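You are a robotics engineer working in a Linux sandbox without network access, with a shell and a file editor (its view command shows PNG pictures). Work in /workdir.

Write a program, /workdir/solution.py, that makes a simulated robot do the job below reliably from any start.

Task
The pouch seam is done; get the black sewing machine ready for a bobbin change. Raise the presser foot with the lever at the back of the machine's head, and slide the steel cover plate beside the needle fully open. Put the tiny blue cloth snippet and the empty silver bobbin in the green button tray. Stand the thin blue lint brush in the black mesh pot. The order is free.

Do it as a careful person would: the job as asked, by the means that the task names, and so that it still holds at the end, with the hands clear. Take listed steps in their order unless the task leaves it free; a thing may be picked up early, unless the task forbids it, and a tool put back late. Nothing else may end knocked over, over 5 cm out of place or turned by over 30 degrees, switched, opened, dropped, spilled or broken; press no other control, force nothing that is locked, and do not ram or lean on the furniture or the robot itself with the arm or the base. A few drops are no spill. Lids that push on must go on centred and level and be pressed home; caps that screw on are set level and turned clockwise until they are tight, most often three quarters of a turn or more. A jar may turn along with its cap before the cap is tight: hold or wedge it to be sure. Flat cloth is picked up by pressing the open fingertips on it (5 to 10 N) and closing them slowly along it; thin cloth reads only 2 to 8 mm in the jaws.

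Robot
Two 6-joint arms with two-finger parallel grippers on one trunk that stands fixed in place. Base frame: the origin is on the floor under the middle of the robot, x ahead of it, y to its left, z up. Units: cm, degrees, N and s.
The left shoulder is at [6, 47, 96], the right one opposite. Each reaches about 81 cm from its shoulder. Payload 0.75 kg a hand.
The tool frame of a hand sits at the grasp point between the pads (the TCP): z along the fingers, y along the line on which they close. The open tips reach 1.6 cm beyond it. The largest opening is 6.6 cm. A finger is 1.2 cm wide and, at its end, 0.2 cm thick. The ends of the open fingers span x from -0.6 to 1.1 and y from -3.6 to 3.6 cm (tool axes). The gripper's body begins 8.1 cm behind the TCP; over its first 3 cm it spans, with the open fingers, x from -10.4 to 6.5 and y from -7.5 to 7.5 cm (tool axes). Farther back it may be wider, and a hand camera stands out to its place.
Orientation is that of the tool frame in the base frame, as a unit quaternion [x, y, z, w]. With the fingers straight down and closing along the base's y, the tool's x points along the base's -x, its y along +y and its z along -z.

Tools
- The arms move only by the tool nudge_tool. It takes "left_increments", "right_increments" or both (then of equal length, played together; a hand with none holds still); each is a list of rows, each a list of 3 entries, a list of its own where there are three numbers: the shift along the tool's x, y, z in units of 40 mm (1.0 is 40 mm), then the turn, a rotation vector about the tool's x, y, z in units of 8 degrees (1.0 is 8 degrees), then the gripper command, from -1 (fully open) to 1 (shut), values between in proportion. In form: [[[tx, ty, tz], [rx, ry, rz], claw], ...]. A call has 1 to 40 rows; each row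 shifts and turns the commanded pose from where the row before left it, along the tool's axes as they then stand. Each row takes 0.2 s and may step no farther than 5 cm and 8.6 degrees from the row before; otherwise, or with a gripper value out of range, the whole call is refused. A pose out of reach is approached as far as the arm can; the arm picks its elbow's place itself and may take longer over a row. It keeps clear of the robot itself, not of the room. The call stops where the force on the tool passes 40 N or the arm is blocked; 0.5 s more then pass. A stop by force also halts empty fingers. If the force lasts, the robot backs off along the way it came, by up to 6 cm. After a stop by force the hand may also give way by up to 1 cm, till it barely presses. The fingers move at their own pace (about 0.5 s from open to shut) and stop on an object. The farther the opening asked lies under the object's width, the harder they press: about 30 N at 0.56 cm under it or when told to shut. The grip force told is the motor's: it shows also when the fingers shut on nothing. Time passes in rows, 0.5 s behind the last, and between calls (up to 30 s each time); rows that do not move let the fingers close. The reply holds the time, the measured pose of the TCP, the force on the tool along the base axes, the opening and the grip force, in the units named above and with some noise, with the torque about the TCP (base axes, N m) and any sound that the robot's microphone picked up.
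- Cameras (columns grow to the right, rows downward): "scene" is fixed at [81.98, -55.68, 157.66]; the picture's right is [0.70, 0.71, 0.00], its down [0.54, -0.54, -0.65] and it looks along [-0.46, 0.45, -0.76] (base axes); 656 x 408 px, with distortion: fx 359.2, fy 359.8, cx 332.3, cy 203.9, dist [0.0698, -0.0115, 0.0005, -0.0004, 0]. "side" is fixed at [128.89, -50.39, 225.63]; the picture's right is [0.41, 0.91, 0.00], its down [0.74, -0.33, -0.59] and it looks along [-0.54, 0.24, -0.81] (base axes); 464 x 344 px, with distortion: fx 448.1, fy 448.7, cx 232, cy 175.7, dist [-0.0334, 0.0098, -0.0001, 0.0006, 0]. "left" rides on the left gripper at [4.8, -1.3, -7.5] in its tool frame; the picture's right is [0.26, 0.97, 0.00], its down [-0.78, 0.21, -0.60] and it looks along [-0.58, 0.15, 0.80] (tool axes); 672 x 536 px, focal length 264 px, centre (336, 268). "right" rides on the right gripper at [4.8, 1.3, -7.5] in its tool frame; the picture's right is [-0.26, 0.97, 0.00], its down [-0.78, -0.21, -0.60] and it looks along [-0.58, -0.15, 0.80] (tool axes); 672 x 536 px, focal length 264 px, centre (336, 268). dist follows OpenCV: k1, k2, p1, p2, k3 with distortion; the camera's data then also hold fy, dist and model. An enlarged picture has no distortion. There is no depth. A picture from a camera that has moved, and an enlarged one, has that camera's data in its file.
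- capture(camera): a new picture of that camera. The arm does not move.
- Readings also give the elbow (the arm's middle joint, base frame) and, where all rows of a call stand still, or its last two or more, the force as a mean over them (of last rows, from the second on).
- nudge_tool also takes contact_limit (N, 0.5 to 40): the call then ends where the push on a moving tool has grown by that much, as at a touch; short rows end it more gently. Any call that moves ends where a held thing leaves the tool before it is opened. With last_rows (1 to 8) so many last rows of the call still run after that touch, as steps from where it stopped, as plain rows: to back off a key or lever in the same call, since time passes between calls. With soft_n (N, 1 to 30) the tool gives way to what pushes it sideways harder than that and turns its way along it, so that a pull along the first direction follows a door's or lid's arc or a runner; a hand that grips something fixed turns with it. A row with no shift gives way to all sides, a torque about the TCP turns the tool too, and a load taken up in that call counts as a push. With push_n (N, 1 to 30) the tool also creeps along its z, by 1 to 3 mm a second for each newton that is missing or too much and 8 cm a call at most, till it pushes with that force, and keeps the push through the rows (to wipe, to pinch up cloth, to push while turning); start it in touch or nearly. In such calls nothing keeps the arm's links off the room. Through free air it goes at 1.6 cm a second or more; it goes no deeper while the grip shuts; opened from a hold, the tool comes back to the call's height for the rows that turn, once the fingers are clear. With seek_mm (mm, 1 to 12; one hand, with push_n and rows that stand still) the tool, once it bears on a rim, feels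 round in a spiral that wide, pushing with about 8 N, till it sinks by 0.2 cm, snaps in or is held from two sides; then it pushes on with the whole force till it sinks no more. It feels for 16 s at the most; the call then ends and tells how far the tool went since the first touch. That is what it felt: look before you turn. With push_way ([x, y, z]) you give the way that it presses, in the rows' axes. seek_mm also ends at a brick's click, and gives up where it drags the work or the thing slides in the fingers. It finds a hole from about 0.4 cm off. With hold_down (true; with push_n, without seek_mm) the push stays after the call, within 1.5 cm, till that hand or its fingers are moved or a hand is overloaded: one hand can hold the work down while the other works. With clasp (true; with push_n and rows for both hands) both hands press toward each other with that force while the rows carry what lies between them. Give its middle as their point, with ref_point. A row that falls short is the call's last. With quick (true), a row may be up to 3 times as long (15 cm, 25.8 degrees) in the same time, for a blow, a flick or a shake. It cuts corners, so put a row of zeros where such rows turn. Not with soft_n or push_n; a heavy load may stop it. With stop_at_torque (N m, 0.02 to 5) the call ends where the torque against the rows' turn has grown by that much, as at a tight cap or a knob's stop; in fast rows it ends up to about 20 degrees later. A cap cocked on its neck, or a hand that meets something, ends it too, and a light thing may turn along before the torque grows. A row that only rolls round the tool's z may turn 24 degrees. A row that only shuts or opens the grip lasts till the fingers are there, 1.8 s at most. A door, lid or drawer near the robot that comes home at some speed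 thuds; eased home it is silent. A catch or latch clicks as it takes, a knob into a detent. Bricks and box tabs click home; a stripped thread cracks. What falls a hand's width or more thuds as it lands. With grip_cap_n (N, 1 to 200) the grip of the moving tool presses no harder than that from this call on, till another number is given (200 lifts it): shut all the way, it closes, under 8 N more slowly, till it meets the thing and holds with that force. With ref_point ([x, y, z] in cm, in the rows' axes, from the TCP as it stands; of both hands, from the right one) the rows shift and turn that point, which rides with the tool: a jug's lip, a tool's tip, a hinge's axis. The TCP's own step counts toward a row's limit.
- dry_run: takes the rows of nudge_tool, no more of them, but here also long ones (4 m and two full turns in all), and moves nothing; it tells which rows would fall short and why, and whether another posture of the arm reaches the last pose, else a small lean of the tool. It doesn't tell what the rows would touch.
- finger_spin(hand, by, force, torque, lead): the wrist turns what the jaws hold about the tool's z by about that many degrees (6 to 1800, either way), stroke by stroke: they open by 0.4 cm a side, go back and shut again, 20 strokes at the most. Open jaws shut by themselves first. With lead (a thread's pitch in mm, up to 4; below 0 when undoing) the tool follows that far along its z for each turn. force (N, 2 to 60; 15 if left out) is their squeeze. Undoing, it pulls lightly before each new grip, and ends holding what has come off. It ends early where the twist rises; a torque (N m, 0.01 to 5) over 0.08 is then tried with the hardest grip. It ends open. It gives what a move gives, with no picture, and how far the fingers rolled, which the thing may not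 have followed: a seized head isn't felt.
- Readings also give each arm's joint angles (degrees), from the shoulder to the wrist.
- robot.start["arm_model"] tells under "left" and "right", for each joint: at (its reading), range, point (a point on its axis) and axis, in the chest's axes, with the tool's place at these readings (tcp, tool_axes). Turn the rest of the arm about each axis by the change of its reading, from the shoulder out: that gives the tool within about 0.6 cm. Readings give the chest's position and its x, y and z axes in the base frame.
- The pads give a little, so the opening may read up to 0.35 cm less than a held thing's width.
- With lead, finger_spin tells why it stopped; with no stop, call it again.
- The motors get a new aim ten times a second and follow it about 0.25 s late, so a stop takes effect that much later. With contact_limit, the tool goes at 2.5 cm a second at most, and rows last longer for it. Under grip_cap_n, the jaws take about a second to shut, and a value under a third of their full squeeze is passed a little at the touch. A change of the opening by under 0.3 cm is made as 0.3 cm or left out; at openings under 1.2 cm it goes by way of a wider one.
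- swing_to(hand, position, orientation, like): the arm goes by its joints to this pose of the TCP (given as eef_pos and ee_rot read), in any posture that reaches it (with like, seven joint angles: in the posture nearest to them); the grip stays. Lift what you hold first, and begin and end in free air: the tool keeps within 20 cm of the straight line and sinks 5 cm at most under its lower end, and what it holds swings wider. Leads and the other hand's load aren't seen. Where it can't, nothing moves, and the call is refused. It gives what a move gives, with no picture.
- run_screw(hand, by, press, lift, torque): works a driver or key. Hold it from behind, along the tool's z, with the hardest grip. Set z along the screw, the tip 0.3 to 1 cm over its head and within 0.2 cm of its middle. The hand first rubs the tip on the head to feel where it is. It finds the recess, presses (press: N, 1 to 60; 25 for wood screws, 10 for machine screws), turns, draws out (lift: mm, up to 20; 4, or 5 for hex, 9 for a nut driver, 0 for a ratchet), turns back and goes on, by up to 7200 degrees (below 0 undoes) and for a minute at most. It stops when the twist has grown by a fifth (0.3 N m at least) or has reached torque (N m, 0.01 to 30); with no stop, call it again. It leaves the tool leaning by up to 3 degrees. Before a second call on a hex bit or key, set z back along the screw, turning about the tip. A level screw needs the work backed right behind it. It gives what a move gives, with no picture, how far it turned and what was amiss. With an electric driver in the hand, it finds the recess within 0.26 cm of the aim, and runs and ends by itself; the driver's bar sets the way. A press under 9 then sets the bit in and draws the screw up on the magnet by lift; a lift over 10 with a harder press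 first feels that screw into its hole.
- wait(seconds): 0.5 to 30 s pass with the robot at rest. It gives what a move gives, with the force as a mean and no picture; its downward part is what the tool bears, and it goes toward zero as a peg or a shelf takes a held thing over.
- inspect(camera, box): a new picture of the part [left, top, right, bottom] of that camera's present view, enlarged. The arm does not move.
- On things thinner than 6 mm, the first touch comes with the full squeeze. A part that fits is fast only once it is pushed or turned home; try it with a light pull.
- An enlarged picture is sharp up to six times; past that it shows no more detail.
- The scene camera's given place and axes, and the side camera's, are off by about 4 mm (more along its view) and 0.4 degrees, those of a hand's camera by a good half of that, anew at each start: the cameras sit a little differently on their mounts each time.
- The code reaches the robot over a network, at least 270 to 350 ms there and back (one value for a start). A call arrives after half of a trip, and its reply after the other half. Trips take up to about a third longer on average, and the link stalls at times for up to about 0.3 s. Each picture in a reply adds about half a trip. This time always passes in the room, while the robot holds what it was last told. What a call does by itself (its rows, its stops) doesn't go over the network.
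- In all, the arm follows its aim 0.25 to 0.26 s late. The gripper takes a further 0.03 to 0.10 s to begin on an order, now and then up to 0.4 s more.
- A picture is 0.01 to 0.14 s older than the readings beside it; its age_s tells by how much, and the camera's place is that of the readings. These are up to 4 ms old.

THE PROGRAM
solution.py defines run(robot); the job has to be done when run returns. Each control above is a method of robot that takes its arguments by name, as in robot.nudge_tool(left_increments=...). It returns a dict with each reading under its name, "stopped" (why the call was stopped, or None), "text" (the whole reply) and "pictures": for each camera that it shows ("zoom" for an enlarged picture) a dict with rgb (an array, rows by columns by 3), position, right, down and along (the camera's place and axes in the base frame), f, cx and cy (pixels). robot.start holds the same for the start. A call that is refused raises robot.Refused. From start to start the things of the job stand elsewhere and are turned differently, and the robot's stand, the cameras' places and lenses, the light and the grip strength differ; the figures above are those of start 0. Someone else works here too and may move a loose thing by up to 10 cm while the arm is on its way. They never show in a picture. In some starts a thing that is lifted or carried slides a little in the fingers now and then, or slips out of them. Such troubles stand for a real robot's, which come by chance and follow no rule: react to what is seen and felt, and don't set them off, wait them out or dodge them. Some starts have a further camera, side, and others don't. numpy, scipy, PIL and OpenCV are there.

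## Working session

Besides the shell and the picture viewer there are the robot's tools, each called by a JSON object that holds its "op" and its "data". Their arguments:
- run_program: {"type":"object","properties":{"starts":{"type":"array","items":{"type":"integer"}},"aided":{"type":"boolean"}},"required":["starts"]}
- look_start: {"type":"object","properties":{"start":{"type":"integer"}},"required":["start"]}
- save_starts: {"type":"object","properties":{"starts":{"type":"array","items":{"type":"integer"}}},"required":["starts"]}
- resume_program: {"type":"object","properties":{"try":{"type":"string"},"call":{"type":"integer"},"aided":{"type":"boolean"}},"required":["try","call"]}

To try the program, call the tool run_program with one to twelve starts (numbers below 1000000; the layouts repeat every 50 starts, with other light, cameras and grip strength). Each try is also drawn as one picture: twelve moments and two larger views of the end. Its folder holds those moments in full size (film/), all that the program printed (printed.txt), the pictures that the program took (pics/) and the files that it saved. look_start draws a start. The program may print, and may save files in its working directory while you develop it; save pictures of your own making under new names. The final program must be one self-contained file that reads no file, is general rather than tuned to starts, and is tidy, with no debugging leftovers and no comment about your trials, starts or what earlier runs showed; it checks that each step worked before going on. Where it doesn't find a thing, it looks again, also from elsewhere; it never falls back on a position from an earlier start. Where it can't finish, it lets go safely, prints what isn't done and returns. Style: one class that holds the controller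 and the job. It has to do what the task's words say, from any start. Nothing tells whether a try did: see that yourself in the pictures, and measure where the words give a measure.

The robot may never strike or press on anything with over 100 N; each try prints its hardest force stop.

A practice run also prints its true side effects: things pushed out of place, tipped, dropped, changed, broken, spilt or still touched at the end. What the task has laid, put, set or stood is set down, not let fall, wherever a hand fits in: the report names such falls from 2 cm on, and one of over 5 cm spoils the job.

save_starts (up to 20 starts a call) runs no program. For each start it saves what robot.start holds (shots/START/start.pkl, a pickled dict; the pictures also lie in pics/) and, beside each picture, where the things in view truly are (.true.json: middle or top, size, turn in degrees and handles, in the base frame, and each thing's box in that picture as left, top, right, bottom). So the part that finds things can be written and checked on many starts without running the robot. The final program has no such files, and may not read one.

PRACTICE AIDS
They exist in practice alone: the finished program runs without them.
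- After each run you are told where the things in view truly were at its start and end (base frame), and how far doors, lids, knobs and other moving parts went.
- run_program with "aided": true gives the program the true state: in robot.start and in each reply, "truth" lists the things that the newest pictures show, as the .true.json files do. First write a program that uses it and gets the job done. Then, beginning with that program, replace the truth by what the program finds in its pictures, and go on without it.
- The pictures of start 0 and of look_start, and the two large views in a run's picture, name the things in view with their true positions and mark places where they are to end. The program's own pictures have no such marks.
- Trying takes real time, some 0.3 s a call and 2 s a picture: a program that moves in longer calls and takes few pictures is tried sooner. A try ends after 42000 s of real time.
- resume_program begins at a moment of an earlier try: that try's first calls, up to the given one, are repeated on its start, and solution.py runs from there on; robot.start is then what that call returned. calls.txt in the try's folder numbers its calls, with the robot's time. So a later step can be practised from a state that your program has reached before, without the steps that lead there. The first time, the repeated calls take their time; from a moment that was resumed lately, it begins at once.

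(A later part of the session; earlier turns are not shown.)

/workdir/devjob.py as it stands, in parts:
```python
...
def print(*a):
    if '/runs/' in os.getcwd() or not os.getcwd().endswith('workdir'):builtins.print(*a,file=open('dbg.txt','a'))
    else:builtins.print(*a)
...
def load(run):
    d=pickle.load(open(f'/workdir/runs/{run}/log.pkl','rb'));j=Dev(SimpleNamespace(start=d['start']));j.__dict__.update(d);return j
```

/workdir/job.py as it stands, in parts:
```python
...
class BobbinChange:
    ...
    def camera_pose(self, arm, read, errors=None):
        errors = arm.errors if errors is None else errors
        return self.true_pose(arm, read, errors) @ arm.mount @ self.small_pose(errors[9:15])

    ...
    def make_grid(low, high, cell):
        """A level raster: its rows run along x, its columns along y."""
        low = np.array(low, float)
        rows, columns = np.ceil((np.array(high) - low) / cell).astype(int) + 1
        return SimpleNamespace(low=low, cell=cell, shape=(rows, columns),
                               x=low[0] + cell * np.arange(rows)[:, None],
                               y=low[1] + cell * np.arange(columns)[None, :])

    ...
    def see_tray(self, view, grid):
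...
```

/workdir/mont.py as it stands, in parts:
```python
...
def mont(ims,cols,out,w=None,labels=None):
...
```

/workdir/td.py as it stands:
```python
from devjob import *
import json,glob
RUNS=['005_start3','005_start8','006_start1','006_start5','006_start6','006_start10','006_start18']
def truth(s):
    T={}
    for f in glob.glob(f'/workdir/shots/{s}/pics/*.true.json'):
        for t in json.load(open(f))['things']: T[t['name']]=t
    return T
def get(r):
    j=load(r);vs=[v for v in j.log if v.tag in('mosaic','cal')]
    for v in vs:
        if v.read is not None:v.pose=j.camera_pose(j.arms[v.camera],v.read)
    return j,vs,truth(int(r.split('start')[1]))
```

```bash
cd /workdir && cat src/d_plan.py src/e_look.py
```

```text
    # ------------------------------------------------------------ planning

    def hand_points(self, arm, opening):
        """Points that fill the hand's shape, in its tool frame."""
        half, cube = opening / 2, arm.mount[1, 3]
        parts = [((-8.1, -3.4, 3.4, -7.8, 7.8), (-12, -3.4, 3.4, -7.8, 7.8)),
                 ((-12, -3.6, 3.6, -3.6, 3.6), (-23, -3.6, 3.6, -3.6, 3.6)),
                 ((-8, -10.6, -5, -2.6, 2.6), (-14.5, -10.6, -5, -2.6, 2.6)),
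                 ((-7.1, 4.2, 6, cube - 1, cube + 1), (-9, 4.2, 6.6, cube - 1, cube + 1))]
        for side in (1, -1):
            cuts = [(z, low, high, side * half, side * (half + thick))
                    for z, low, high, thick in ((1.6, -0.45, 0.9, 0.25), (-4, -2.5, 2.9, 2.6), (-8, -3, 3, 4))]
            parts += zip(cuts, cuts[1:])
        points = []
        for front, back in parts:
            for z, x0, x1, y0, y1 in np.linspace(front, back, 8 if front[0] > 0 else 4):
                points += [(x, y, z) for x in np.linspace(x0, x1, 4)
                           for y in np.linspace(y0, y1, 2 + int(abs(y1 - y0) / 2.2))]
        return np.array(points)

    def solids(self, but=()):
        """What stands about, as upright shapes: frame, half sides, rounding, top, and whether hollow."""
        solids = [(np.eye(4), (20, 62), 0, 83.5, False), (self.pose([0, -82, 0]), (200, 20), 0, 300, False)]
        for name, thing in self.things.items():
            if name not in but:
                shapes = SHAPES["filled pot" if name == "pot" and self.pot_filled else name]
                solids += [(self.frame(thing) @ self.pose([*middle, 0]), *shape) for middle, *shape in shapes]
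        return solids

    def clearance(self, pose, points, solids):
        """The least distance of a hand's points from the solids and, but for the fingertips, from the table."""
        places = self.carry(pose, points)
        least = places[points[:, 2] < -2, 2].min(initial=np.inf) - TOP
        for frame, half, rounding, top, hollow in solids:
            beyond = np.abs((places[:, :2] - frame[:2, 3]) @ frame[:2, :2]) - half
            aside = np.hypot(*np.maximum(beyond, 0).T) + np.minimum(beyond.max(axis=1), 0) - rounding
            if hollow:
                aside = np.abs(aside + 0.15) - 0.15
            above = places[:, 2] - top
            gaps = np.hypot(np.maximum(aside, 0), np.maximum(above, 0)) + np.minimum(np.maximum(aside, above), 0)
            least = min(least, gaps.min())
        return least

    def strain(self, arm, *poses):
        """How awkward these poses are for the arm; endless if one can't be held well."""
        worst = 0.0
        for pose in poses:
            span = np.linalg.norm(pose[:3, 3] - arm.palm * pose[:3, 2] - arm.shoulder)
            if not 21 < span < LONGEST_SPAN:
                return math.inf
            joints = self.motor_joints(arm, pose)
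            room = np.minimum(joints - arm.limits[:, 0], arm.limits[:, 1] - joints).min()
            if min(room - 5, joints[4] - 16, 140 - abs(joints[3])) < 0:
                return math.inf
            worst = max(worst, max(0, span - 53) ** 2 / 16 + max(0, 1 - room / 20) + max(0, 2 - joints[4] / 15)
                        + (joints[3] / 140) ** 2 / 2 + (joints[5] / 175) ** 2 / 4)
        return worst

    @staticmethod
    def option(cost, pose, *further, **details):
        """A way to do something: its cost, its tool pose, and the further poses that it takes."""
        return SimpleNamespace(cost=cost, pose=pose, poses=[pose, *further], **details)

    def best(self, arm, options, points, solids, least, ample=2.0):
        """The cheapest option that the arm holds well with room to spare; None if there is none."""
        for option in options:
            option.cost += self.strain(arm, *option.poses, self.shifted(option.pose, [0, 0, 3]))
        choice, lowest = None, math.inf
        for option in sorted(options, key=lambda option: option.cost):
            if option.cost >= lowest:
                break
            option.room = min(self.clearance(pose, points, solids) for pose in option.poses)
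            option.cost += 2.5 * max(0, ample - option.room) ** 2
            if option.room >= least and option.cost < lowest:
                choice, lowest = option, option.cost
        return choice

    def crossing(self, arm, start, goal):
        """Poses from one to another, evenly in the joints and in height."""
        first, last = self.motor_joints(arm, start), self.motor_joints(arm, goal)
        count = 1 + int(max(np.abs(last - first).max() / 6, np.linalg.norm(goal[:3, 3] - start[:3, 3]) / 2))
        path = []
        for share in np.linspace(0, 1, count + 1):
            pose = self.true_pose(arm, self.links(arm, first + share * (last - first))[2])
            pose[2, 3] = start[2, 3] + share * (goal[2, 3] - start[2, 3])
            path.append(pose)
        return path[:-1] + [goal]

    def route(self, arm, start, goal, points, solids):
        """The lowest way up, across and down that keeps well clear of everything."""
        def raised(pose):
            lifts = [self.shifted(pose, [0, 0, lift]) for lift in (0, 1.5, 3, 5, 8, 12, 17, 24)]
            return [lifted for lifted in lifts if self.clearance(lifted, points, solids) > 2]

        def within(pose):
            return np.linalg.norm(pose[:3, 3] - arm.palm * pose[:3, 2] - arm.shoulder) < LONGEST_SPAN + 1

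        ends = [(first, last) for first in filter(within, raised(start)) for last in filter(within, raised(goal))]
        for first, last in sorted(ends, key=lambda pair: pair[0][2, 3] + pair[1][2, 3] + abs(pair[0][2, 3] - pair[1][2, 3]) / 4):
            path = self.crossing(arm, first, last)
            if all(within(pose) and self.clearance(pose, points, solids) > 1.8 for pose in path):
                return path
        return None

    def outline(self, arm, opening):
        """Points of a hand and of what it holds."""
        points = self.hand_points(arm, opening)
        return points if self.held is None or arm is self.left else np.r_[points, self.held.points]

    def travel(self, arm, goal):
        """Brings the hand to a pose by a way that keeps clear of everything; False if it didn't get there."""
        points, start = self.outline(arm, max(arm.opening, self.width(arm))), self.where(arm)
        solids = [solid for solid in self.solids() + [(np.eye(4), (200, 200), 0, TOP, False)]
                  if self.clearance(self.shifted(start, [0, 0, 40]), points, [solid]) > 2]
        paths = [self.route(arm, start, goal, points, solids)]
        if paths[0] is None:
            way = self.stance(*WAYPOINT[arm.name])
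            paths = [self.route(arm, *leg, points, solids) for leg in ((start, way), (way, goal))]
        if any(path is None for path in paths):
            return False
        for path in paths:
            if not (self.settle(arm, path[0], within=0.5, step=2.0, tries=3)
                    and self.glide(arm, *path[1:], step=3.5 if self.held is None else 2.0)):
                return False
        return self.settle(arm, goal, within=0.5, step=1.5, tries=3)

    def stance(self, place, *angles):
        return self.pose(place, self.pointing(*angles))

    def bearing(self, arm, place):
        return self.heading(np.subtract(place[:2], arm.shoulder[:2]))

    # ------------------------------------------------------ looking around

    def park(self, arm):
        """Takes a hand out of the way, and out of the scene camera's view."""
        stances = [self.stance(*WAYPOINT[arm.name]), self.stance(*PARKED[arm.name])]
        if self.distance(arm, stances[1]) < 4:
            return
        if "machine" not in self.things or self.travel(arm, stances[0]):
            self.swing(arm, *stances)

    def take_turn(self, arm):
        """Leaves the room over the table to one arm."""
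        self.park(self.left if arm is self.right else self.right)

    def look_closely(self, camera, point, radius):
        """An enlarged view of the room round a point."""
        plain = self.plain_view(camera)
        size = np.array(plain.rgb.shape[1::-1])
        tile = size * np.clip(2 * radius * plain.lens[0, 0] / np.linalg.norm(point - plain.pose[:3, 3]) / size[1], 1 / 6, 1)
        corner = np.clip(self.project(plain, point) - tile / 2, 0, size - tile)
        return self.shoot(camera, [*corner, *(corner + tile)])

    def hand_view(self, arm):
        view = self.shoot(arm.name)
        self.locate(view)
        return view

    def survey(self):
        """Maps the table, and finds the true places of the hands, the machine and the loose things."""
        views = [self.overview()]
        self.map_detail, self.map_valid = self.grain(views[0], self.grid)
        for arm in (self.left, self.right):
            self.swing(arm, self.stance(*WAYPOINT[arm.name]))
            for stance in OUTLOOKS[arm.name]:
                self.swing(arm, self.stance(*stance))
                views.append(self.hand_view(arm))
            self.park(arm)
        for view in views[1:]:
            view.pose = self.camera_pose(self.arms[view.camera], view.read)
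        machine = self.see_machine(views)
        if machine is None or min(len(arm.fixes) for arm in self.arms.values()) < 3:
            return False
        self.things["machine"] = machine
        self.note(views[0])
        return True

    def outlook(self, arm, target, heading):
        """The best pose from which a hand sees a point from close by, looking about this way."""
        options = [self.option((swerve / 50) ** 2 + abs(lean - 15) / 30 + (far - 15) / 6,
                               self.stance(target, heading + swerve, lean) @ self.pose([-1, 0, -far]), arm=arm)
                   for swerve in range(-75, 76, 25) for lean in (15, 25, 35, 45) for far in (15, 21)]
        sight = np.linspace(arm.mount[:3, 3], [1, 0, 9], 12)
        return self.best(arm, options, np.r_[self.outline(arm, FULL_OPENING), sight], self.solids(), 2.0)

    def view_from(self, arm, pose):
        """A hand's view from a pose; None if it can't get there."""
        self.take_turn(arm)
        if self.held is None:
            arm.opening = FULL_OPENING
        return self.hand_view(arm) if self.travel(arm, pose) else None

    def look_at(self, name, aside=0):
        """A close view of a thing's last place; None if there is none to be had."""
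        target = np.array([*self.things[name].place, TOP + (7 if name == "pot" else 1)])
        choice = self.outlook(self.right, target, self.bearing(self.right, target) + aside)
        return choice and self.view_from(self.right, choice.pose)

    def overview(self):
        """The scene camera's view of the table, with both hands out of its way."""
        self.park(self.left)
        self.park(self.right)
        return self.mosaic("scene")

    def search(self, name):
        """Looks over the whole table until a thing turns up."""
        return name in self.note(self.overview()) or any(
            name in self.note(self.view_from(self.right, self.stance(*stance))) for stance in SWEEP)

    def find(self, name):
        """A thing as it lies now, seen from close by; None if it is nowhere to be seen."""
        searches = 0
        for aside in (0, 50, -50, 0, 50):
            known = self.things.get(name)
            if known is not None and name in self.note(self.look_at(name, aside)):
                if np.linalg.norm(self.things[name].place - known.place) < 4:
                    return self.things[name]
            elif known is None or aside <= 0:
                searches += 1
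                if searches > 2 or not self.search(name):
                    break
        return None

    def has_moved(self, name):
        """Whether a thing has left its place, as far as the cameras show from where they are; None if they don't."""
        place = self.things[name].place
        seen = self.note(self.look_closely("scene", np.array([*place, TOP + 3]), 18)) | self.note(self.shoot("right"))
        if name not in self.things:
            return True
        return bool(np.linalg.norm(self.things[name].place - place) > 1.2) if name in seen else None
```

```bash
cd /workdir && cat src/f_job.py devsol.py
```

```text
    # --------------------------------------------------------- the machine

    def at_machine(self, place, axes, point):
        """The tool pose that puts a point of the hand at a place of the machine."""
        return self.frame(self.things["machine"]) @ self.pose(place, axes) @ self.pose(-point)

    def lever_pose(self, angle):
        paddle = LEVER_PIVOT + self.turn("y", angle) @ (LEVER_PADDLE - LEVER_PIVOT)
        return self.at_machine(paddle, self.pointing(0, 55), PAD)

    def lever_angle(self):
        """The lever's angle, if its paddle is between the left pads."""
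        pads = self.carry(np.linalg.inv(self.frame(self.things["machine"])) @ self.where(self.left), PAD)
        now, down = pads - LEVER_PIVOT, LEVER_PADDLE - LEVER_PIVOT
        return self.heading([-now[2], -now[0]]) - self.heading([-down[2], -down[0]])

    def pinch_lever(self, angle):
        """Closes the left fingers where the paddle is at this angle; True if it is there."""
        arm, grip = self.left, self.lever_pose(angle)
        self.settle(arm, grip @ self.pose([0, 0, -4]), within=0.3)
        self.settle(arm, grip)
        return 0.8 < self.jaws(arm, 0) < 1.5

    def leave_lever(self):
        self.jaws(self.left, 3.0)
        self.glide(self.left, self.where(self.left) @ self.pose([0, 0, -4.5]))

    def swing_lever(self):
        """Draws the pinched paddle along its arc until it meets its stop."""
        for _ in range(18):
            angle = self.lever_angle()
            step = 12 if angle < LEVER_SWING - 22 else 5
            self.glide(self.left, self.lever_pose(angle + step / 2), self.lever_pose(angle + step), step=0.5)
            self.debug("lever", self.lever_angle(), np.linalg.norm(self.reading["left_force"]))
            if self.width(self.left) < 0.4 or (angle > LEVER_SWING - 8 and self.lever_angle() < angle + 2):
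                break

    def raise_foot(self):
        arm = self.left
        self.take_turn(arm)
        arm.opening = 3.0
        if not self.travel(arm, self.lever_pose(40) @ self.pose([0, 0, -7])):
            return False
        for angle in (0, 0, 25, 50):
            if self.pinch_lever(angle):
                self.swing_lever()
                self.leave_lever()
                if self.pinch_lever(LEVER_SWING):
                    self.leave_lever()
                    return True
            self.leave_lever()
        return False

    def plate_travel(self):
        """How far the cover plate stands open; None if no hand can see it."""
        target = self.carry(self.frame(self.things["machine"]), [0, -2.5, BED_TOP])
        for heading in (40, 90, 0):
            choices = [self.outlook(arm, target, heading) for arm in self.arms.values()]
            choice = min(filter(None, choices), key=lambda choice: choice.cost, default=None)
            view = choice and self.view_from(choice.arm, choice.pose)
            travel = view and self.see_plate(view)
            if travel is not None:
                return travel
        return None

    def plate_touch(self, arm, along, like=None):
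        """The best pose with a shut fingertip on the plate's track, turned little against another."""
        options = []
        for angles in itertools.product(range(-10, 111, 10), range(10, 46, 5), range(-180, 180, 15)):
            axes = self.pointing(*angles)
            cost = angles[1] / 90 if like is None else 2 * np.sum((axes - like[:3, :3]) ** 2)
            if cost < 2:
                corner = TIP - [TIP_HALF * np.sign(axes[2, 0]), 0, 0]
                options.append(self.option(cost, self.at_machine([0.6, along, BED_TOP], axes, corner)))
        return self.best(arm, options, self.hand_points(arm, 0), self.solids(), 0.5, 2.5)

    def plate_stroke(self, travel):
        """With which arm and between which poses to draw the plate out, or part of the way where room is short."""
        start, rest = min(-1.6, 1.6 - travel), PLATE_TRAVEL - travel + 1.0
        strokes = []
        for arm in self.arms.values():
            first = self.plate_touch(arm, start)
            for length, cost in ((rest, 0), (min(rest, 3.4), 2)):
                last = first and self.plate_touch(arm, start - length, first.pose)
                if last is not None:
                    strokes.append(self.option(cost + first.cost + last.cost, first.pose, last.pose, arm=arm, length=length))
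        return min(strokes, key=lambda stroke: stroke.cost, default=None)

    def press_down(self, arm, force):
        return {"push_n": force, "push_way": (-self.read_pose(arm)[2, :3]).tolist()}

    def draw_plate(self, stroke, force):
        """Presses the shut fingertips on the plate and draws them along its track."""
        arm, (first, last) = stroke.arm, stroke.poses
        self.debug("stroke", arm.name, stroke.cost, stroke.length, force)
        self.take_turn(arm)
        arm.opening = 0
        if not self.travel(arm, self.shifted(self.between(first, last, 2.5 / stroke.length), [0, 0, 3.5])):
            return
        if self.settle(arm, self.shifted(first, [0, 0, 1.0]), within=0.2):
            self.settle(arm, self.shifted(first, [0, 0, 0.1]), within=0.15, tries=2)
            self.jaws(arm, *[0] * 6, **self.press_down(arm, force))
            self.say(arm, "press %s" % first[:3, 3])
            for share in (0.3, 0.6, 0.9, 1, 1, 1):
                goal = self.between(first, last, share)
                goal[2, 3] = self.where(arm)[2, 3]
                if self.distance(arm, goal) > 0.3:
                    self.glide(arm, goal, step=0.3, **self.press_down(arm, force))
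            self.say(arm, "drag %s" % last[:3, 3])
        self.settle(arm, self.shifted(self.where(arm), [0, 0, 3]), within=0.6)

    def open_plate(self):
        travel, force = 0.0, 12
        for _ in range(6):
            stroke = self.plate_stroke(travel)
            if stroke is None:
                break
            self.draw_plate(stroke, force)
            before, travel = travel, self.plate_travel()
            if travel is None:
                break
            if travel > PLATE_TRAVEL - 0.25:
                return True
            if travel < before + stroke.length - 1:
                force = min(force + 6, 28)
        return False

    # ------------------------------------------------- taking and carrying

    def grip_pose(self, place, axes, level, opening=0.0):
        """The tool pose with its pads over a place and its lowest fingertip at a level."""
        pose = self.pose([*place, 0], axes) @ self.pose([-TIP[0], 0, -1.15])
        lowest = TIP - np.sign(axes[2]) * [TIP_HALF, opening / 2, 0]
        return self.shifted(pose, [0, 0, level - self.carry(pose, lowest)[2]])

    def best_grip(self, name, options, least=-0.1):
        return self.best(self.right, options, self.hand_points(self.right, OPENING[name]), self.solids(but=[name]), least, 1.5)

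    def holds(self, name):
        low, high = HELD_WIDTH[name]
        return low < self.width(self.right) < high

    def pick(self, name, grip, points):
        """Takes a thing and lifts it; False if it has been moved meanwhile or doesn't come along."""
        arm, place = self.right, self.things[name].place
        arm.opening = OPENING[name]
        self.debug("grip", name, grip.pose[2, :3], grip.cost, grip.room, place)
        if not self.travel(arm, self.shifted(grip.pose, [0, 0, 4])) or self.has_moved(name):
            return False
        pose = self.shifted(grip.pose, [*(self.things[name].place - place), 0])
        if not self.settle(arm, self.shifted(pose, [0, 0, 1.5]), within=0.15):
            return False
        self.settle(arm, pose, within=0.15, tries=3)
        self.say(arm, "at %s" % pose[:3, 3])
        if name == "snippet":
            self.jaws(arm, *[arm.opening] * 5, **self.press_down(arm, 5))
            self.say(arm, "press")
            self.jaws(arm, *np.linspace(arm.opening, 0, 12), **self.press_down(arm, 5))
        else:
            self.jaws(arm, 0)
        self.say(arm, "shut")
        if self.holds(name):
            self.held = SimpleNamespace(name=name, points=points, origin=pose)
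            self.settle(arm, self.shifted(pose, [0, 0, 3]), within=0.8, step=0.6)
            self.say(arm, "lifted")
        if not self.holds(name):
            self.release(name)
            return False
        del self.things[name]
        return True

    def release(self, name, backward=False):
        """Opens the fingers and draws them away, upward or along their own line."""
        arm, self.held = self.right, None
        self.jaws(arm, OPENING[name] - 0.4)
        here = self.where(arm)
        self.settle(arm, here @ self.pose([0, 0, -RETREAT]) if backward else self.shifted(here, [0, 0, 4]), within=0.8)

    def put_back(self):
        """Sets what is held down where it was taken."""
        arm, held = self.right, self.held
        if self.holds(held.name):
            self.travel(arm, self.shifted(held.origin, [0, 0, 3]))
            self.settle(arm, self.shifted(held.origin, [0, 0, 0.2]), within=0.2)
        self.release(held.name)

    def deliver(self, vessel, plan, height):
        """Lowers what is held into a vessel, by the spot that a plan gives; None if that fails."""
        arm, name = self.right, self.held.name
        for _ in range(5):
            spot = plan()
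            if spot is None:
                break
            self.debug("spot", vessel, spot.cost, spot.room, self.things[vessel].place)
            above = self.shifted(spot.pose, [0, 0, height])
            arrived = self.travel(arm, above)
            if not self.holds(name):
                break
            moved = self.has_moved(vessel)
            self.say(arm, "over %s %s" % (arrived, moved))
            if moved is None and self.find(vessel) is None:
                break
            if arrived and moved is False:
                if self.settle(arm, spot.pose, within=0.25, step=1.0, tries=3) and not self.has_moved(vessel):
                    self.say(arm, "down")
                    return spot
                self.settle(arm, above, within=0.6)
        self.put_back()
        return None

    # ------------------------------------------------------------ the tray

    def tray_spot(self, name, up=None):
        """How to hold the hand to set a thing down in the tray, if it may be with this way in the hand up."""
        arm, tray = self.right, self.things["tray"]
        options = []
        for cell in np.ndindex(5, 5):
            offset = self.turn("z", tray.yaw)[:2, :2] @ (np.array(cell) - 2) * 1.1
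            place = tray.place + offset
            colours = np.concatenate([self.ring(tray.view, place, radius, BUTTON_TOP) for radius in (0.5, 1.0)])
            cost = colours.std(axis=0).mean() if name == "bobbin" else 0
            cost += np.sum(offset ** 2) / 12 + 3 * sum(np.linalg.norm(offset - other) < 2.2 for other in self.tray_spots)
            for swerve, lean, drop in itertools.product((0, -20, 20), range(0, 61, 10), (0.4, 1.0, 1.5)):
                axes = self.pointing(self.bearing(arm, place) + swerve, lean)
                tipping = 0 if up is None else 7 * np.linalg.norm(axes[2] - up)
                options.append(self.option(cost + lean / 45 + 2 * drop + tipping,
                                           self.grip_pose(place, axes, BUTTON_TOP + drop), offset=offset))
        return self.best(arm, options, self.hand_points(arm, 3.0), self.solids(but=[name]), 0.2, 1.5)

    def snippet_grip(self):
        """The grip on the snippet, closing along it if there is room."""
        snippet, options = self.things["snippet"], []
        for turn, lean in itertools.product(range(0, 360, 15), range(-30, 56, 5)):
            pose = self.grip_pose(snippet.place, self.pointing(snippet.yaw + turn, lean), TOP + 0.05)
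            options.append(self.option(abs(lean) / 45 + 1 - abs(math.sin(math.radians(turn))), pose))
        return self.best_grip("snippet", options)

    def bobbin_grip(self):
        """The grip on the bobbin, if it may be at the lean that the tray will need."""
        spot, options = self.tray_spot("bobbin"), []
        for heading, bank, lean in itertools.product(range(0, 360, 15), (0, -15, 15), range(-30, 56, 5)):
            axes = self.turn("z", heading) @ self.turn("x", bank) @ self.pointing(0, lean)
            tipping = 0 if spot is None else 5 * np.linalg.norm(axes[2] - spot.pose[2, :3])
            pose = self.grip_pose(self.things["bobbin"].place, axes, TOP + (0.05 if bank else 0.2), OPENING["bobbin"] - 0.6)
            options.append(self.option(abs(lean) / 90 + abs(bank) / 10 + tipping, pose))
        return self.best_grip("bobbin", options)

    def stow(self, name):
        """Puts the snippet or the bobbin in the tray."""
        points = TIP + np.array(list(itertools.product((-1, 1), (-1, 1), (-0.5, 0.6))))
        before, placed = None, False
        for _ in range(7):
            tray = self.find("tray")
            if tray is None:
                return False
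            if before is not None and name not in self.things and self.in_tray(name, before):
                return True
            if self.find(name) is None:
                return placed
            before, placed = tray, False
            grip = self.bobbin_grip() if name == "bobbin" else self.snippet_grip()
            if grip is None:
                return False
            if self.pick(name, grip, points):
                spot = self.deliver("tray", partial(self.tray_spot, name, grip.pose[2, :3] if name == "bobbin" else None), 4)
                if spot is not None:
                    self.release(name)
                    self.tray_spots.append(spot.offset)
                    placed = True
        return False

    # ------------------------------------------------------------ the brush

    def lying(self, brush):
        return self.frame(brush, TOP + BRUSH_HEIGHT / 2)

    def brush_grip(self, along, lean, roll, skew=0, bank=0):
        """A grip across the brush, with the brush's pose in the hand once the jaws have squared it."""
        spot = self.lying(self.things["brush"]) @ self.pose([along, 0, 0], self.turn("z", skew))
        axes = spot[:3, :3] @ self.turn("x", bank) @ self.pointing(180, lean, roll)
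        pose = self.grip_pose(spot[:2, 3], axes, TOP + (0.05 if bank else 0.12), OPENING["brush"] - 0.6)
        return self.option(abs(lean) / 45 + abs(skew) / 15 + abs(bank) / 10, pose,
                           hold=np.linalg.inv(pose) @ spot @ self.pose([-along, 0, 0]), layout=None)

    def brush_points(self, frame):
        return self.carry(frame, [[along, 0, 0] for along in np.linspace(-BRUSH_LENGTH / 2, BRUSH_LENGTH / 2, 16)])

    def pot_spot(self, hold):
        """How to hold the hand to stand the brush on the pot's floor, bristles up."""
        arm, pot = self.right, self.things["pot"]
        options = []
        for swerve, tilt in itertools.product(range(-105, 106, 15), (-10, 0, 10, 20)):
            standing = self.turn("z", self.bearing(arm, pot.place) + swerve) @ self.turn("y", -90 - tilt)
            brush = self.pose([*pot.place, POT_FLOOR + 4.6], standing) @ self.pose([BRUSH_LENGTH / 2 - 4.5, 0, 0])
            pose = brush @ np.linalg.inv(hold)
            options.append(self.option(abs(tilt) / 20, pose, self.shifted(pose, [0, 0, POT_HEIGHT + 2]),
                                       pose @ self.pose([0, 0, -RETREAT])))
        return self.best(arm, options, self.hand_points(arm, OPENING["brush"]), self.solids(but=["brush"]), 0.8)

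    def standing_holds(self):
        """The ways to hold the brush near its bristles that let it be stood in the pot, each with its cost."""
        holds = []
        for along, lean, roll in itertools.product((4.6, 3.0), range(-10, 51, 10), (0, 180)):
            grip = self.brush_grip(along, lean, roll)
            spot = self.pot_spot(grip.hold)
            if spot is not None:
                holds.append((grip.hold, grip.cost + spot.cost + (4.6 - along) / 3))
        return holds

    def standing_grip(self, brush, holds):
        """The best grip that takes a brush lying thus in one of these holds."""
        options = [self.option(cost, self.lying(brush) @ np.linalg.inv(hold), hold=hold, layout=None) for hold, cost in holds]
        return self.best_grip("brush", options, 0.3)

    def free_layouts(self):
        """Free places on the leaf to lay the brush with its bristles toward the arm, the handiest first."""
        machine, layouts = self.frame(self.things["machine"]), []
        walls = [(frame, half, rounding, math.inf, False) for frame, half, rounding, *_ in self.solids(but=["brush"])]
        for x, y, swerve in itertools.product(range(-12, 13, 3), range(-15, 16, 3), range(-90, 91, 30)):
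            place = self.carry(machine, [*(LEAF_MIDDLE + [x, y]), 0])[:2]
            layout = SimpleNamespace(place=place, yaw=self.bearing(self.right, place) + 180 + swerve)
            points = self.brush_points(self.frame(layout, TOP))
            room = min(self.clearance(np.eye(4), points, walls),
                       (LEAF_HALF - np.abs(self.carry(np.linalg.inv(machine), points)[:, :2] - LEAF_MIDDLE)).min())
            layout.cost = np.linalg.norm(place - self.things["brush"].place) / 12 + abs(swerve) / 90 + max(0, 4 - room)
            if room > 2:
                layouts.append(layout)
        return sorted(layouts, key=lambda layout: layout.cost)

    def turning_grip(self, holds):
        """A grip to lay the brush down again, turned so that it can be taken in one of these holds."""
        grips, others = [], self.solids(but=["brush"])
        for along, *angles in itertools.product((0, -2.5, 2.5, -5, 5), range(-40, 41, 10), (0, 180), (0, -25, 25), (0, -15, 15)):
            grip = self.best_grip("brush", [self.brush_grip(along, *angles)])
            if grip is not None and self.clearance(np.eye(4), self.brush_points(grip.pose @ grip.hold), others) > 0.7:
                grip.cost += abs(along) / 4
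                grips.append(grip)
        grips, turns = sorted(grips, key=lambda grip: grip.cost)[:60], []
        for layout in self.free_layouts():
            then = self.standing_grip(layout, holds)
            lay = then and self.best_grip("brush", [
                self.option(grip.cost, self.lying(layout) @ np.linalg.inv(grip.hold), grip=grip) for grip in grips], 0.5)
            if lay is not None:
                turns.append(self.option(lay.cost + then.cost + layout.cost, lay.grip.pose, lay.pose,
                                         hold=lay.grip.hold, layout=layout, room=lay.grip.room))
            if len(turns) == 20:
                break
        return min(turns, key=lambda turn: turn.cost, default=None)

    def brush_stands(self):
        """Whether a hand's view and the scene camera's show the brush in the pot."""
        pot = self.find("pot")
        if pot is None or "brush" in self.things:
            return False
        self.park(self.right)
        return self.in_pot([pot.view, self.look_closely("scene", np.array([*pot.place, TOP + 6]), 12)])

    def stand_brush(self):
        for _ in range(7):
            if self.pot_filled and self.brush_stands():
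                return True
            if self.find("pot") is None or self.find("brush") is None:
                return False
            self.pot_filled, holds = False, self.standing_holds()
            grip = self.standing_grip(self.things["brush"], holds) or self.turning_grip(holds)
            if grip is None:
                return False
            if not self.pick("brush", grip, self.brush_points(grip.hold)):
                continue
            if grip.layout is not None:
                self.held.origin = grip.poses[1]
                self.put_back()
                self.things["brush"] = grip.layout
                continue
            if self.deliver("pot", partial(self.pot_spot, grip.hold), POT_HEIGHT + 2) is not None:
                self.release("brush", backward=True)
            self.pot_filled = True
        return False

    # ------------------------------------------------------------- the job

    def strays(self, names):
        """Which of these things lie on the table after all."""
        for name in names:
            self.things.pop(name, None)
        seen = self.note(self.overview())
        return [name for name in names if name in seen and name in self.note(self.look_at(name))]

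    def work(self):
        steps = {"foot": self.raise_foot, "plate": self.open_plate, "snippet": partial(self.stow, "snippet"),
                 "bobbin": partial(self.stow, "bobbin"), "brush": self.stand_brush}
        undone = list(steps)
        if self.survey():
            self.debug({name: (thing.place, round(thing.yaw)) for name, thing in self.things.items()})
            for _ in range(3):
                for name in list(undone):
                    if steps[name]():
                        undone.remove(name)
                    self.debug("==", name, name not in undone, self.reading["clock"])
                undone += self.strays([name for name in OPENING if name not in undone])
                if not undone:
                    break
        for arm in self.arms.values():
            self.park(arm)
        print("Not done: " + "; ".join(STEPS[name] for name in undone) if undone else "All done.")
import sys
sys.path.insert(0,'/workdir')
from devjob import *
def run(robot):
    j=Dev(robot)
    try:
        j.work()
    finally:
        j.save()
```

```bash
cd /workdir && cat > tl.py <<'E'
"""truth timeline: tl.py run name"""
from td import *
j=load(sys.argv[1]);last=None
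for i,v in enumerate(j.log):
    for t in getattr(v,'truth',0) or []:
        if sys.argv[2] in t['name'] and t['name'] in('cloth snippet','empty bobbin','lint brush','pen pot','button tray'):
            k=(t['centre'],t.get('lies_open'),t.get('tilt'))
            if k!=last:print(i,v.camera,v.reading['clock'],*k,v.held,'w',v.reading['right_gripper_width'])
            last=k
E
python tl.py 012_start18 snippet; python tl.py 012_start18 tray; grep -v lever runs/012_start18/dbg.txt | cut -c1-220; cat mont.py
```

```text
0 scene 11.5 [42.2, -2.9, 76.0] 1.0 None None w 6.6
20 right 246.1 [42.3, -3.0, 76.0] 1.0 None None w 6.6
24 right 282.9 [68.8, -2.4, 76.0] 1.0 None None w 6.6
0 scene 11.5 [61.4, -7.9, 77.1] None 0 None w 6.6
{'machine': (array([45.4, 16.6]), 0), 'tray': (array([61.98, -7.03]), 72), 'pot': (array([ 57. , -24.7]), 0), 'brush': (array([ 37.76, -10.87]), 36), 'snippet': (array([42.75, -1.9 ]), 90), 'wound bobbin': (array([ 39.6,
== foot True 159.8
stroke left 2.55 6.2 12
press [45.26 14.63 77.42] t 174.7 p [45.46 14.44 77.61] F [-7.2, 6.1, 17.1] w 0.0 20.4 q [ 53.  52.  71. -37.  70.   1.] 
drag [45.2   8.76 77.43] t 183.4 p [45.26  8.66 77.63] F [-6.6, 17.1, 17.5] w 0.0 20.3 q [ 55.  52.  68. -34.  62.  -2.] 
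plate 2.31 5.2
== plate True 193.9
grip snippet [-0.26  0.   -0.97] 0.43 2.03 [42.73 -1.99]
at [42.69 -2.01 77.62] t 232.7 p [42.81 -1.78 77.85] F [-2.1, -4.2, 9.5] w 2.18 0.4 q [ 54.  49.  70. -12.  49.  39.] 
press t 234.6 p [42.82 -1.78 77.85] F [2.2, 1.3, 9.5] w 2.18 0.3 q [ 54.  49.  70. -12.  49.  39.] 
shut t 238.2 p [42.82 -1.69 77.84] F [-1.0, -3.8, 9.8] w 0.05 25.9 q [ 54.  49.  70. -13.  48.  40.] 
grip snippet [-0.34  0.   -0.94] 0.62 2.15 [42.74 -2.04]
at [42.61 -2.12 77.65] t 262.3 p [42.71 -2.01 77.87] F [-0.1, 1.3, 8.7] w 2.15 0.1 q [ 56.  48.  72. -21.  47.  58.] 
press t 264.1 p [42.71 -2.05 77.86] F [1.7, 4.0, 10.8] w 2.16 0.1 q [ 56.  48.  72. -21.  47.  58.] 
shut t 269.1 p [42.79 -2.21 77.87] F [4.6, 9.3, 9.8] w 0.11 26.2 q [ 56.  48.  72. -21.  47.  58.] 
lifted t 272.4 p [42.82 -2.09 81.04] F [13.2, 21.1, -5.6] w 0.11 25.9 q [ 56.  45.  72. -20.  50.  56.] 
spot tray 6.84 1.16 [63.18 -2.34]
== snippet False 291.9
grip bobbin [-0.57  0.   -0.82] 3.67 0.51 [ 59.7 -15.9]
at [ 59.26 -15.78  77.82] t 314.5 p [ 59.76 -15.41  79.02] F [-7.2, -1.2, 28.6] w 3.4 0.1 q [ 39.  52.  67. -43.  44.  78.] 
shut t 315.7 p [ 59.79 -15.36  79.02] F [7.0, 12.0, 29.2] w 0.0 20.3 q [ 39.  52.  67. -43.  44.  78.] 
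grip bobbin [-0.64  0.   -0.77] 3.78 0.39 [ 59.7 -16.1]
at [ 59.17 -15.96  77.79] t 349.0 p [ 59.24 -15.91  77.83] F [11.3, 8.0, -7.0] w 3.4 0.0 q [ 40.  52.  72. -52.  42.  89.] 
shut t 350.2 p [ 59.18 -15.87  77.84] F [11.6, 8.4, 0.3] w 1.93 26.3 q [ 40.  52.  72. -52.  42.  89.] 
lifted t 352.1 p [ 59.02 -16.12  80.51] F [1.4, -0.2, -8.3] w 1.93 26.2 q [ 40.  49.  72. -49.  45.  85.] 
spot tray 4.61 1.28 [61.84 -7.06]
over True False t 358.7 p [61.62 -7.58 83.7 ] F [-22.2, -12.1, 3.0] w 1.93 26.4 q [ 31.  52.  59.  26.  34. -44.] 
down t 364.5 p [61.56 -7.33 79.42] F [22.9, 12.6, -5.7] w 1.93 26.2 q [ 31.  57.  58.  30.  31. -48.] 
== bobbin True 371.7
grip brush [ 0.17  0.   -0.98] 2.05 3.79 [ 37.8  -10.77]
at [41.85 -7.76 77.56] t 396.8 p [41.88 -7.69 77.63] F [-17.8, -20.5, 4.0] w 3.0 0.0 q [47. 55. 57.  0. 78.  9.] 
shut t 398.0 p [41.94 -7.63 77.63] F [-9.7, -10.4, 5.3] w 1.22 25.5 q [47. 55. 57.  0. 77.  9.] 
lifted t 399.8 p [41.75 -7.84 80.2 ] F [-2.8, -3.4, -8.1] w 1.22 26.5 q [47. 52. 57.  0. 80.  9.] 
spot pot 0.78 1.99 [ 57.7 -24.6]
over True False t 406.4 p [ 57.64 -24.5  101.08] F [5.6, 0.0, 5.8] w 1.22 25.1 q [   4.   32.   80.   73.   73. -108.] 
down t 413.4 p [ 57.63 -24.38  89.22] F [17.2, 2.1, -2.1] w 1.22 26.4 q [   4.   43.   84.   78.   70. -125.] 
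in pot [np.float64(1.0), np.float64(1.0)] 1.0
== brush True 433.0
== snippet False 452.3
== snippet False 482.0
import sys,cv2,numpy as np
def mont(ims,cols,out,w=None,labels=None):
    ims=[cv2.imread(i) if isinstance(i,str) else i for i in ims]
    if w: ims=[cv2.resize(i,(w,int(i.shape[0]*w/i.shape[1])),interpolation=cv2.INTER_AREA if i.shape[1]>w else cv2.INTER_CUBIC) for i in ims]
    H=max(i.shape[0] for i in ims);W=max(i.shape[1] for i in ims)
    rows=(len(ims)+cols-1)//cols
    M=np.zeros((H*rows,W*cols,3),np.uint8)
    for k,i in enumerate(ims):
        i=i.copy()
        if labels: cv2.putText(i,str(labels[k]),(3,14),0,0.5,(0,255,255),1)
        r,c=divmod(k,cols);M[r*H:r*H+i.shape[0],c*W:c*W+i.shape[1]]=i
    cv2.imwrite(out,M)
if __name__=='__main__':
    mont(sys.argv[4:],int(sys.argv[2]),sys.argv[1],int(sys.argv[3]) or None,[s.split('/')[-3][-8:]+'/'+s.split('/')[-1][:-4] if s.count('/')>=2 else s for s in sys.argv[4:]])
```

```bash
cd /workdir && cat > t10.py <<'E'
from td import *
j=load('012_start18')
for m in j.moves:
    if 270<m[4]['clock']<292:
        r=m[4];print(r['clock'],len(m[1]),m[2],r['right_eef_pos'],r['right_gripper_width'],r['right_finger_force'],r['right_force'],r['stopped'],r.get('sound'))
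ims=[];lab=[]
for i in range(17,26):
    v=j.log[i];
    if v.read is not None:v.pose=j.camera_pose(j.arms[v.camera],v.read)
    g=j.make_grid(WORK_AREA[0],[WORK_AREA[1,0],25],0.1)
    t=j.see_tray(v,g)
    print(i,v.camera,v.tag,v.reading['clock'],t)
    ims.append(v.rgb[...,::-1]);lab.append(f'{i} {v.reading["clock"]}')
from mont import mont
mont(ims,3,'v/a.png',560,lab)
E
python t10.py; grep -n "" runs/012_start18/calls.txt | sed -n '/ 27[0-9]\./p;/ 28[0-9]\./p' | cut -c1-200 | head -20
```

```text
270.9 5 {} [41.7, -2.68, 79.37] 0.11 26.0 [-1.6, -4.3, -7.5] None None
272.4 3 {} [42.28, -2.49, 81.01] 0.11 25.9 [13.2, 21.1, -5.6] None None
277.4 19 {} [61.75, -3.45, 83.25] 0.05 26.3 [-21.7, -11.9, 6.0] None None
278.6 1 {} [61.9, -3.5, 83.27] 1.75 0.1 [-14.9, -9.6, 3.3] None None
280.2 4 {} [61.77, -3.44, 86.81] 1.75 0.1 [-5.4, -1.9, -9.4] None None
282.9 9 {} [56.43, -7.68, 89.73] 6.6 0.0 [20.8, 14.7, -2.5] None None
287.0 9 {} [57.48, -14.23, 89.64] 6.6 0.1 [19.4, 9.6, -2.8] None None
291.9 9 {} [60.61, -7.87, 87.82] 6.6 0.1 [-17.9, -14.6, 2.6] None None
17 right  218.6 namespace(place=array([61.77, -7.04]), yaw=72, score=np.float32(0.2760027))
18 scene  223.4 namespace(place=array([62.  , -6.99]), yaw=69, score=np.float32(0.2848148))
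19 right  223.4 namespace(place=array([60.61, -8.24]), yaw=0, score=np.float32(0.115605235))
20 right  246.1 namespace(place=array([61.84, -7.01]), yaw=72, score=np.float32(0.5764815))
21 right  250.5 namespace(place=array([61.83, -6.73]), yaw=72, score=np.float32(0.30561197))
22 scene  255.4 namespace(place=array([61.93, -6.98]), yaw=69, score=np.float32(0.2875186))
23 right  255.4 namespace(place=array([63.13, -2.33]), yaw=75, score=np.float32(0.14674959))
24 right  282.9 namespace(place=array([61.91, -7.04]), yaw=72, score=np.float32(0.5799429))
25 right  287.0 namespace(place=array([61.81, -7.02]), yaw=72, score=np.float32(0.57105786))
124:124 270.9 s nudge_tool
125:125 272.4 s nudge_tool
126:126 277.4 s nudge_tool
127:127 278.6 s nudge_tool
128:128 280.2 s nudge_tool
129:129 282.9 s nudge_tool
130:130 283.2 s capture
131:131 287.0 s nudge_tool
132:132 287.3 s capture
```

View /workdir/v/a.png

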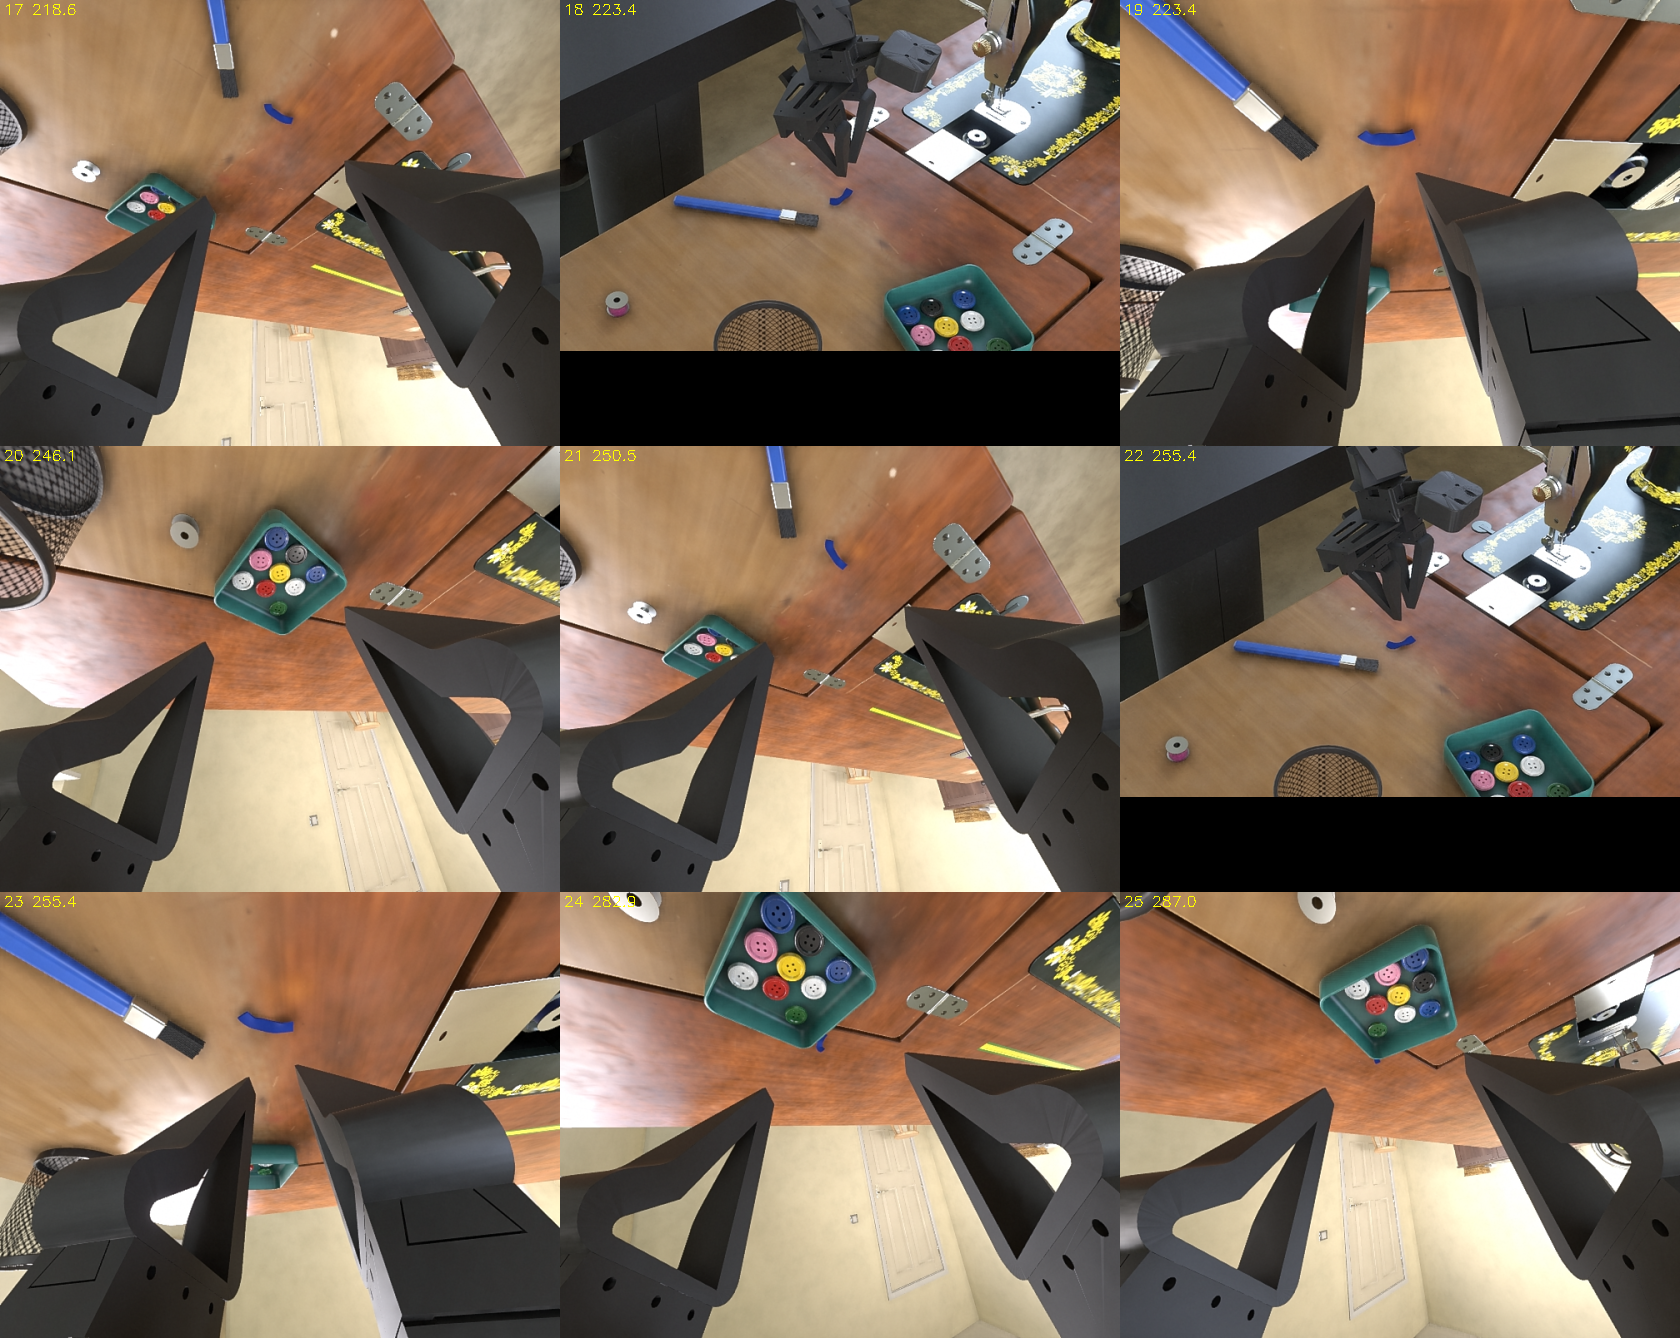

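```bash
cd /workdir && ls runs; cat > t11.py <<'E'
from td import *
import os
rs=[r for r in sorted(os.listdir('runs')) if r[:3] in('011','012') and os.path.exists(f'runs/{r}/log.pkl')]
for r in rs:
    j=load(r)
    print(r)
    for hand in('left','right'):
        L=[(m[4][hand+'_gripper_width'],m[4][hand+'_finger_force']) for m in j.moves if m[0]==hand and m[1][-1][2]>0.99]
        from collections import defaultdict
        D=defaultdict(list)
        for w,f in L:D[round(w,2) if w<0.4 else round(w,0)].append(f)
        print('  ',hand,{float(k):(len(v),min(v),max(v)) for k,v in sorted(D.items())})
E
python t11.py
```

```text
002_start0
003_start0
004_start14
004_start3
004_start7
004_start8
005_start3
005_start8
006_start1
006_start10
006_start18
006_start5
006_start6
007_start1
008_start0
009_start0
009_start1
010_start2
011_start0
011_start1
011_start7
012_start14
012_start18
012_start3
012_start6
012_start7
012_start8
011_start0
   left {1.0: (11, 29.7, 30.6)}
   right {0.0: (18, 22.4, 23.9), 0.11: (2, 29.9, 30.4), 0.12: (4, 29.6, 30.3), 1.0: (5, 29.7, 30.2), 2.0: (5, 29.8, 30.6)}
011_start1
   left {0.0: (17, 25.4, 26.2), 1.0: (10, 32.7, 33.6)}
   right {0.11: (2, 32.6, 33.8), 0.13: (4, 32.4, 33.7), 1.0: (6, 32.6, 33.4), 2.0: (7, 32.4, 33.2)}
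011_start7
   left {0.0: (15, 24.9, 26.3), 1.0: (10, 32.5, 33.6)}
   right {0.14: (6, 29.2, 30.3), 2.0: (5, 32.6, 33.2)}
012_start14
   left {0.0: (23, 20.6, 21.7), 1.0: (12, 26.7, 27.5)}
   right {0.0: (2, 21.2, 27.2), 0.07: (4, 26.6, 27.3), 1.0: (11, 27.0, 27.6), 2.0: (6, 26.4, 27.1)}
012_start18
   left {0.0: (14, 19.9, 20.9), 1.0: (11, 25.7, 26.3)}
   right {0.0: (1, 20.3, 20.3), 0.05: (2, 25.9, 26.3), 0.11: (3, 25.9, 26.2), 1.0: (7, 25.1, 26.5), 2.0: (7, 25.6, 26.4)}
012_start3
   left {0.0: (12, 25.4, 26.3), 1.0: (14, 32.4, 33.8)}
   right {0.14: (7, 32.9, 33.6), 1.0: (6, 32.3, 33.8), 2.0: (5, 32.8, 33.3)}
012_start6
   left {0.0: (12, 25.5, 26.6), 1.0: (12, 32.7, 33.5)}
   right {0.13: (7, 32.6, 33.4), 1.0: (10, 32.6, 33.4), 2.0: (10, 32.4, 33.4)}
012_start7
   left {0.0: (14, 25.2, 26.3), 1.0: (11, 32.5, 33.5)}
   right {0.12: (6, 32.6, 33.5), 1.0: (11, 32.3, 33.6), 2.0: (5, 32.7, 33.3)}
012_start8
   left {1.0: (13, 32.6, 33.6)}
   right {0.0: (22, 24.0, 24.8), 0.23: (6, 3.7, 4.2), 1.0: (13, 32.6, 33.3), 2.0: (6, 32.5, 33.6)}
```

```bash
cd /workdir && cat > t12.py <<'E'
from td import *
import os
from mont import mont
rs=[r for r in sorted(os.listdir('runs')) if r[:3] in('011','012') and os.path.exists(f'runs/{r}/log.pkl')]
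ims=[];lab=[]
for r in rs:
    j=load(r)
    k=[v for v in j.log if v.held=='snippet' and v.camera=='right']
    for v in k[:1]+k[-1:]:
        ims.append(v.rgb[100:380,230:510,::-1]);lab.append(f'{r} {v.reading["right_gripper_width"]}')
mont(ims,5,'v/a.png',330,lab)
E
python t12.py
```

```text
Traceback (most recent call last):
  File "/workdir/t12.py", line 8, in <module>
    k=[v for v in j.log if v.held=='snippet' and v.camera=='right']
                           ^^^^^^
AttributeError: 'types.SimpleNamespace' object has no attribute 'held'
```

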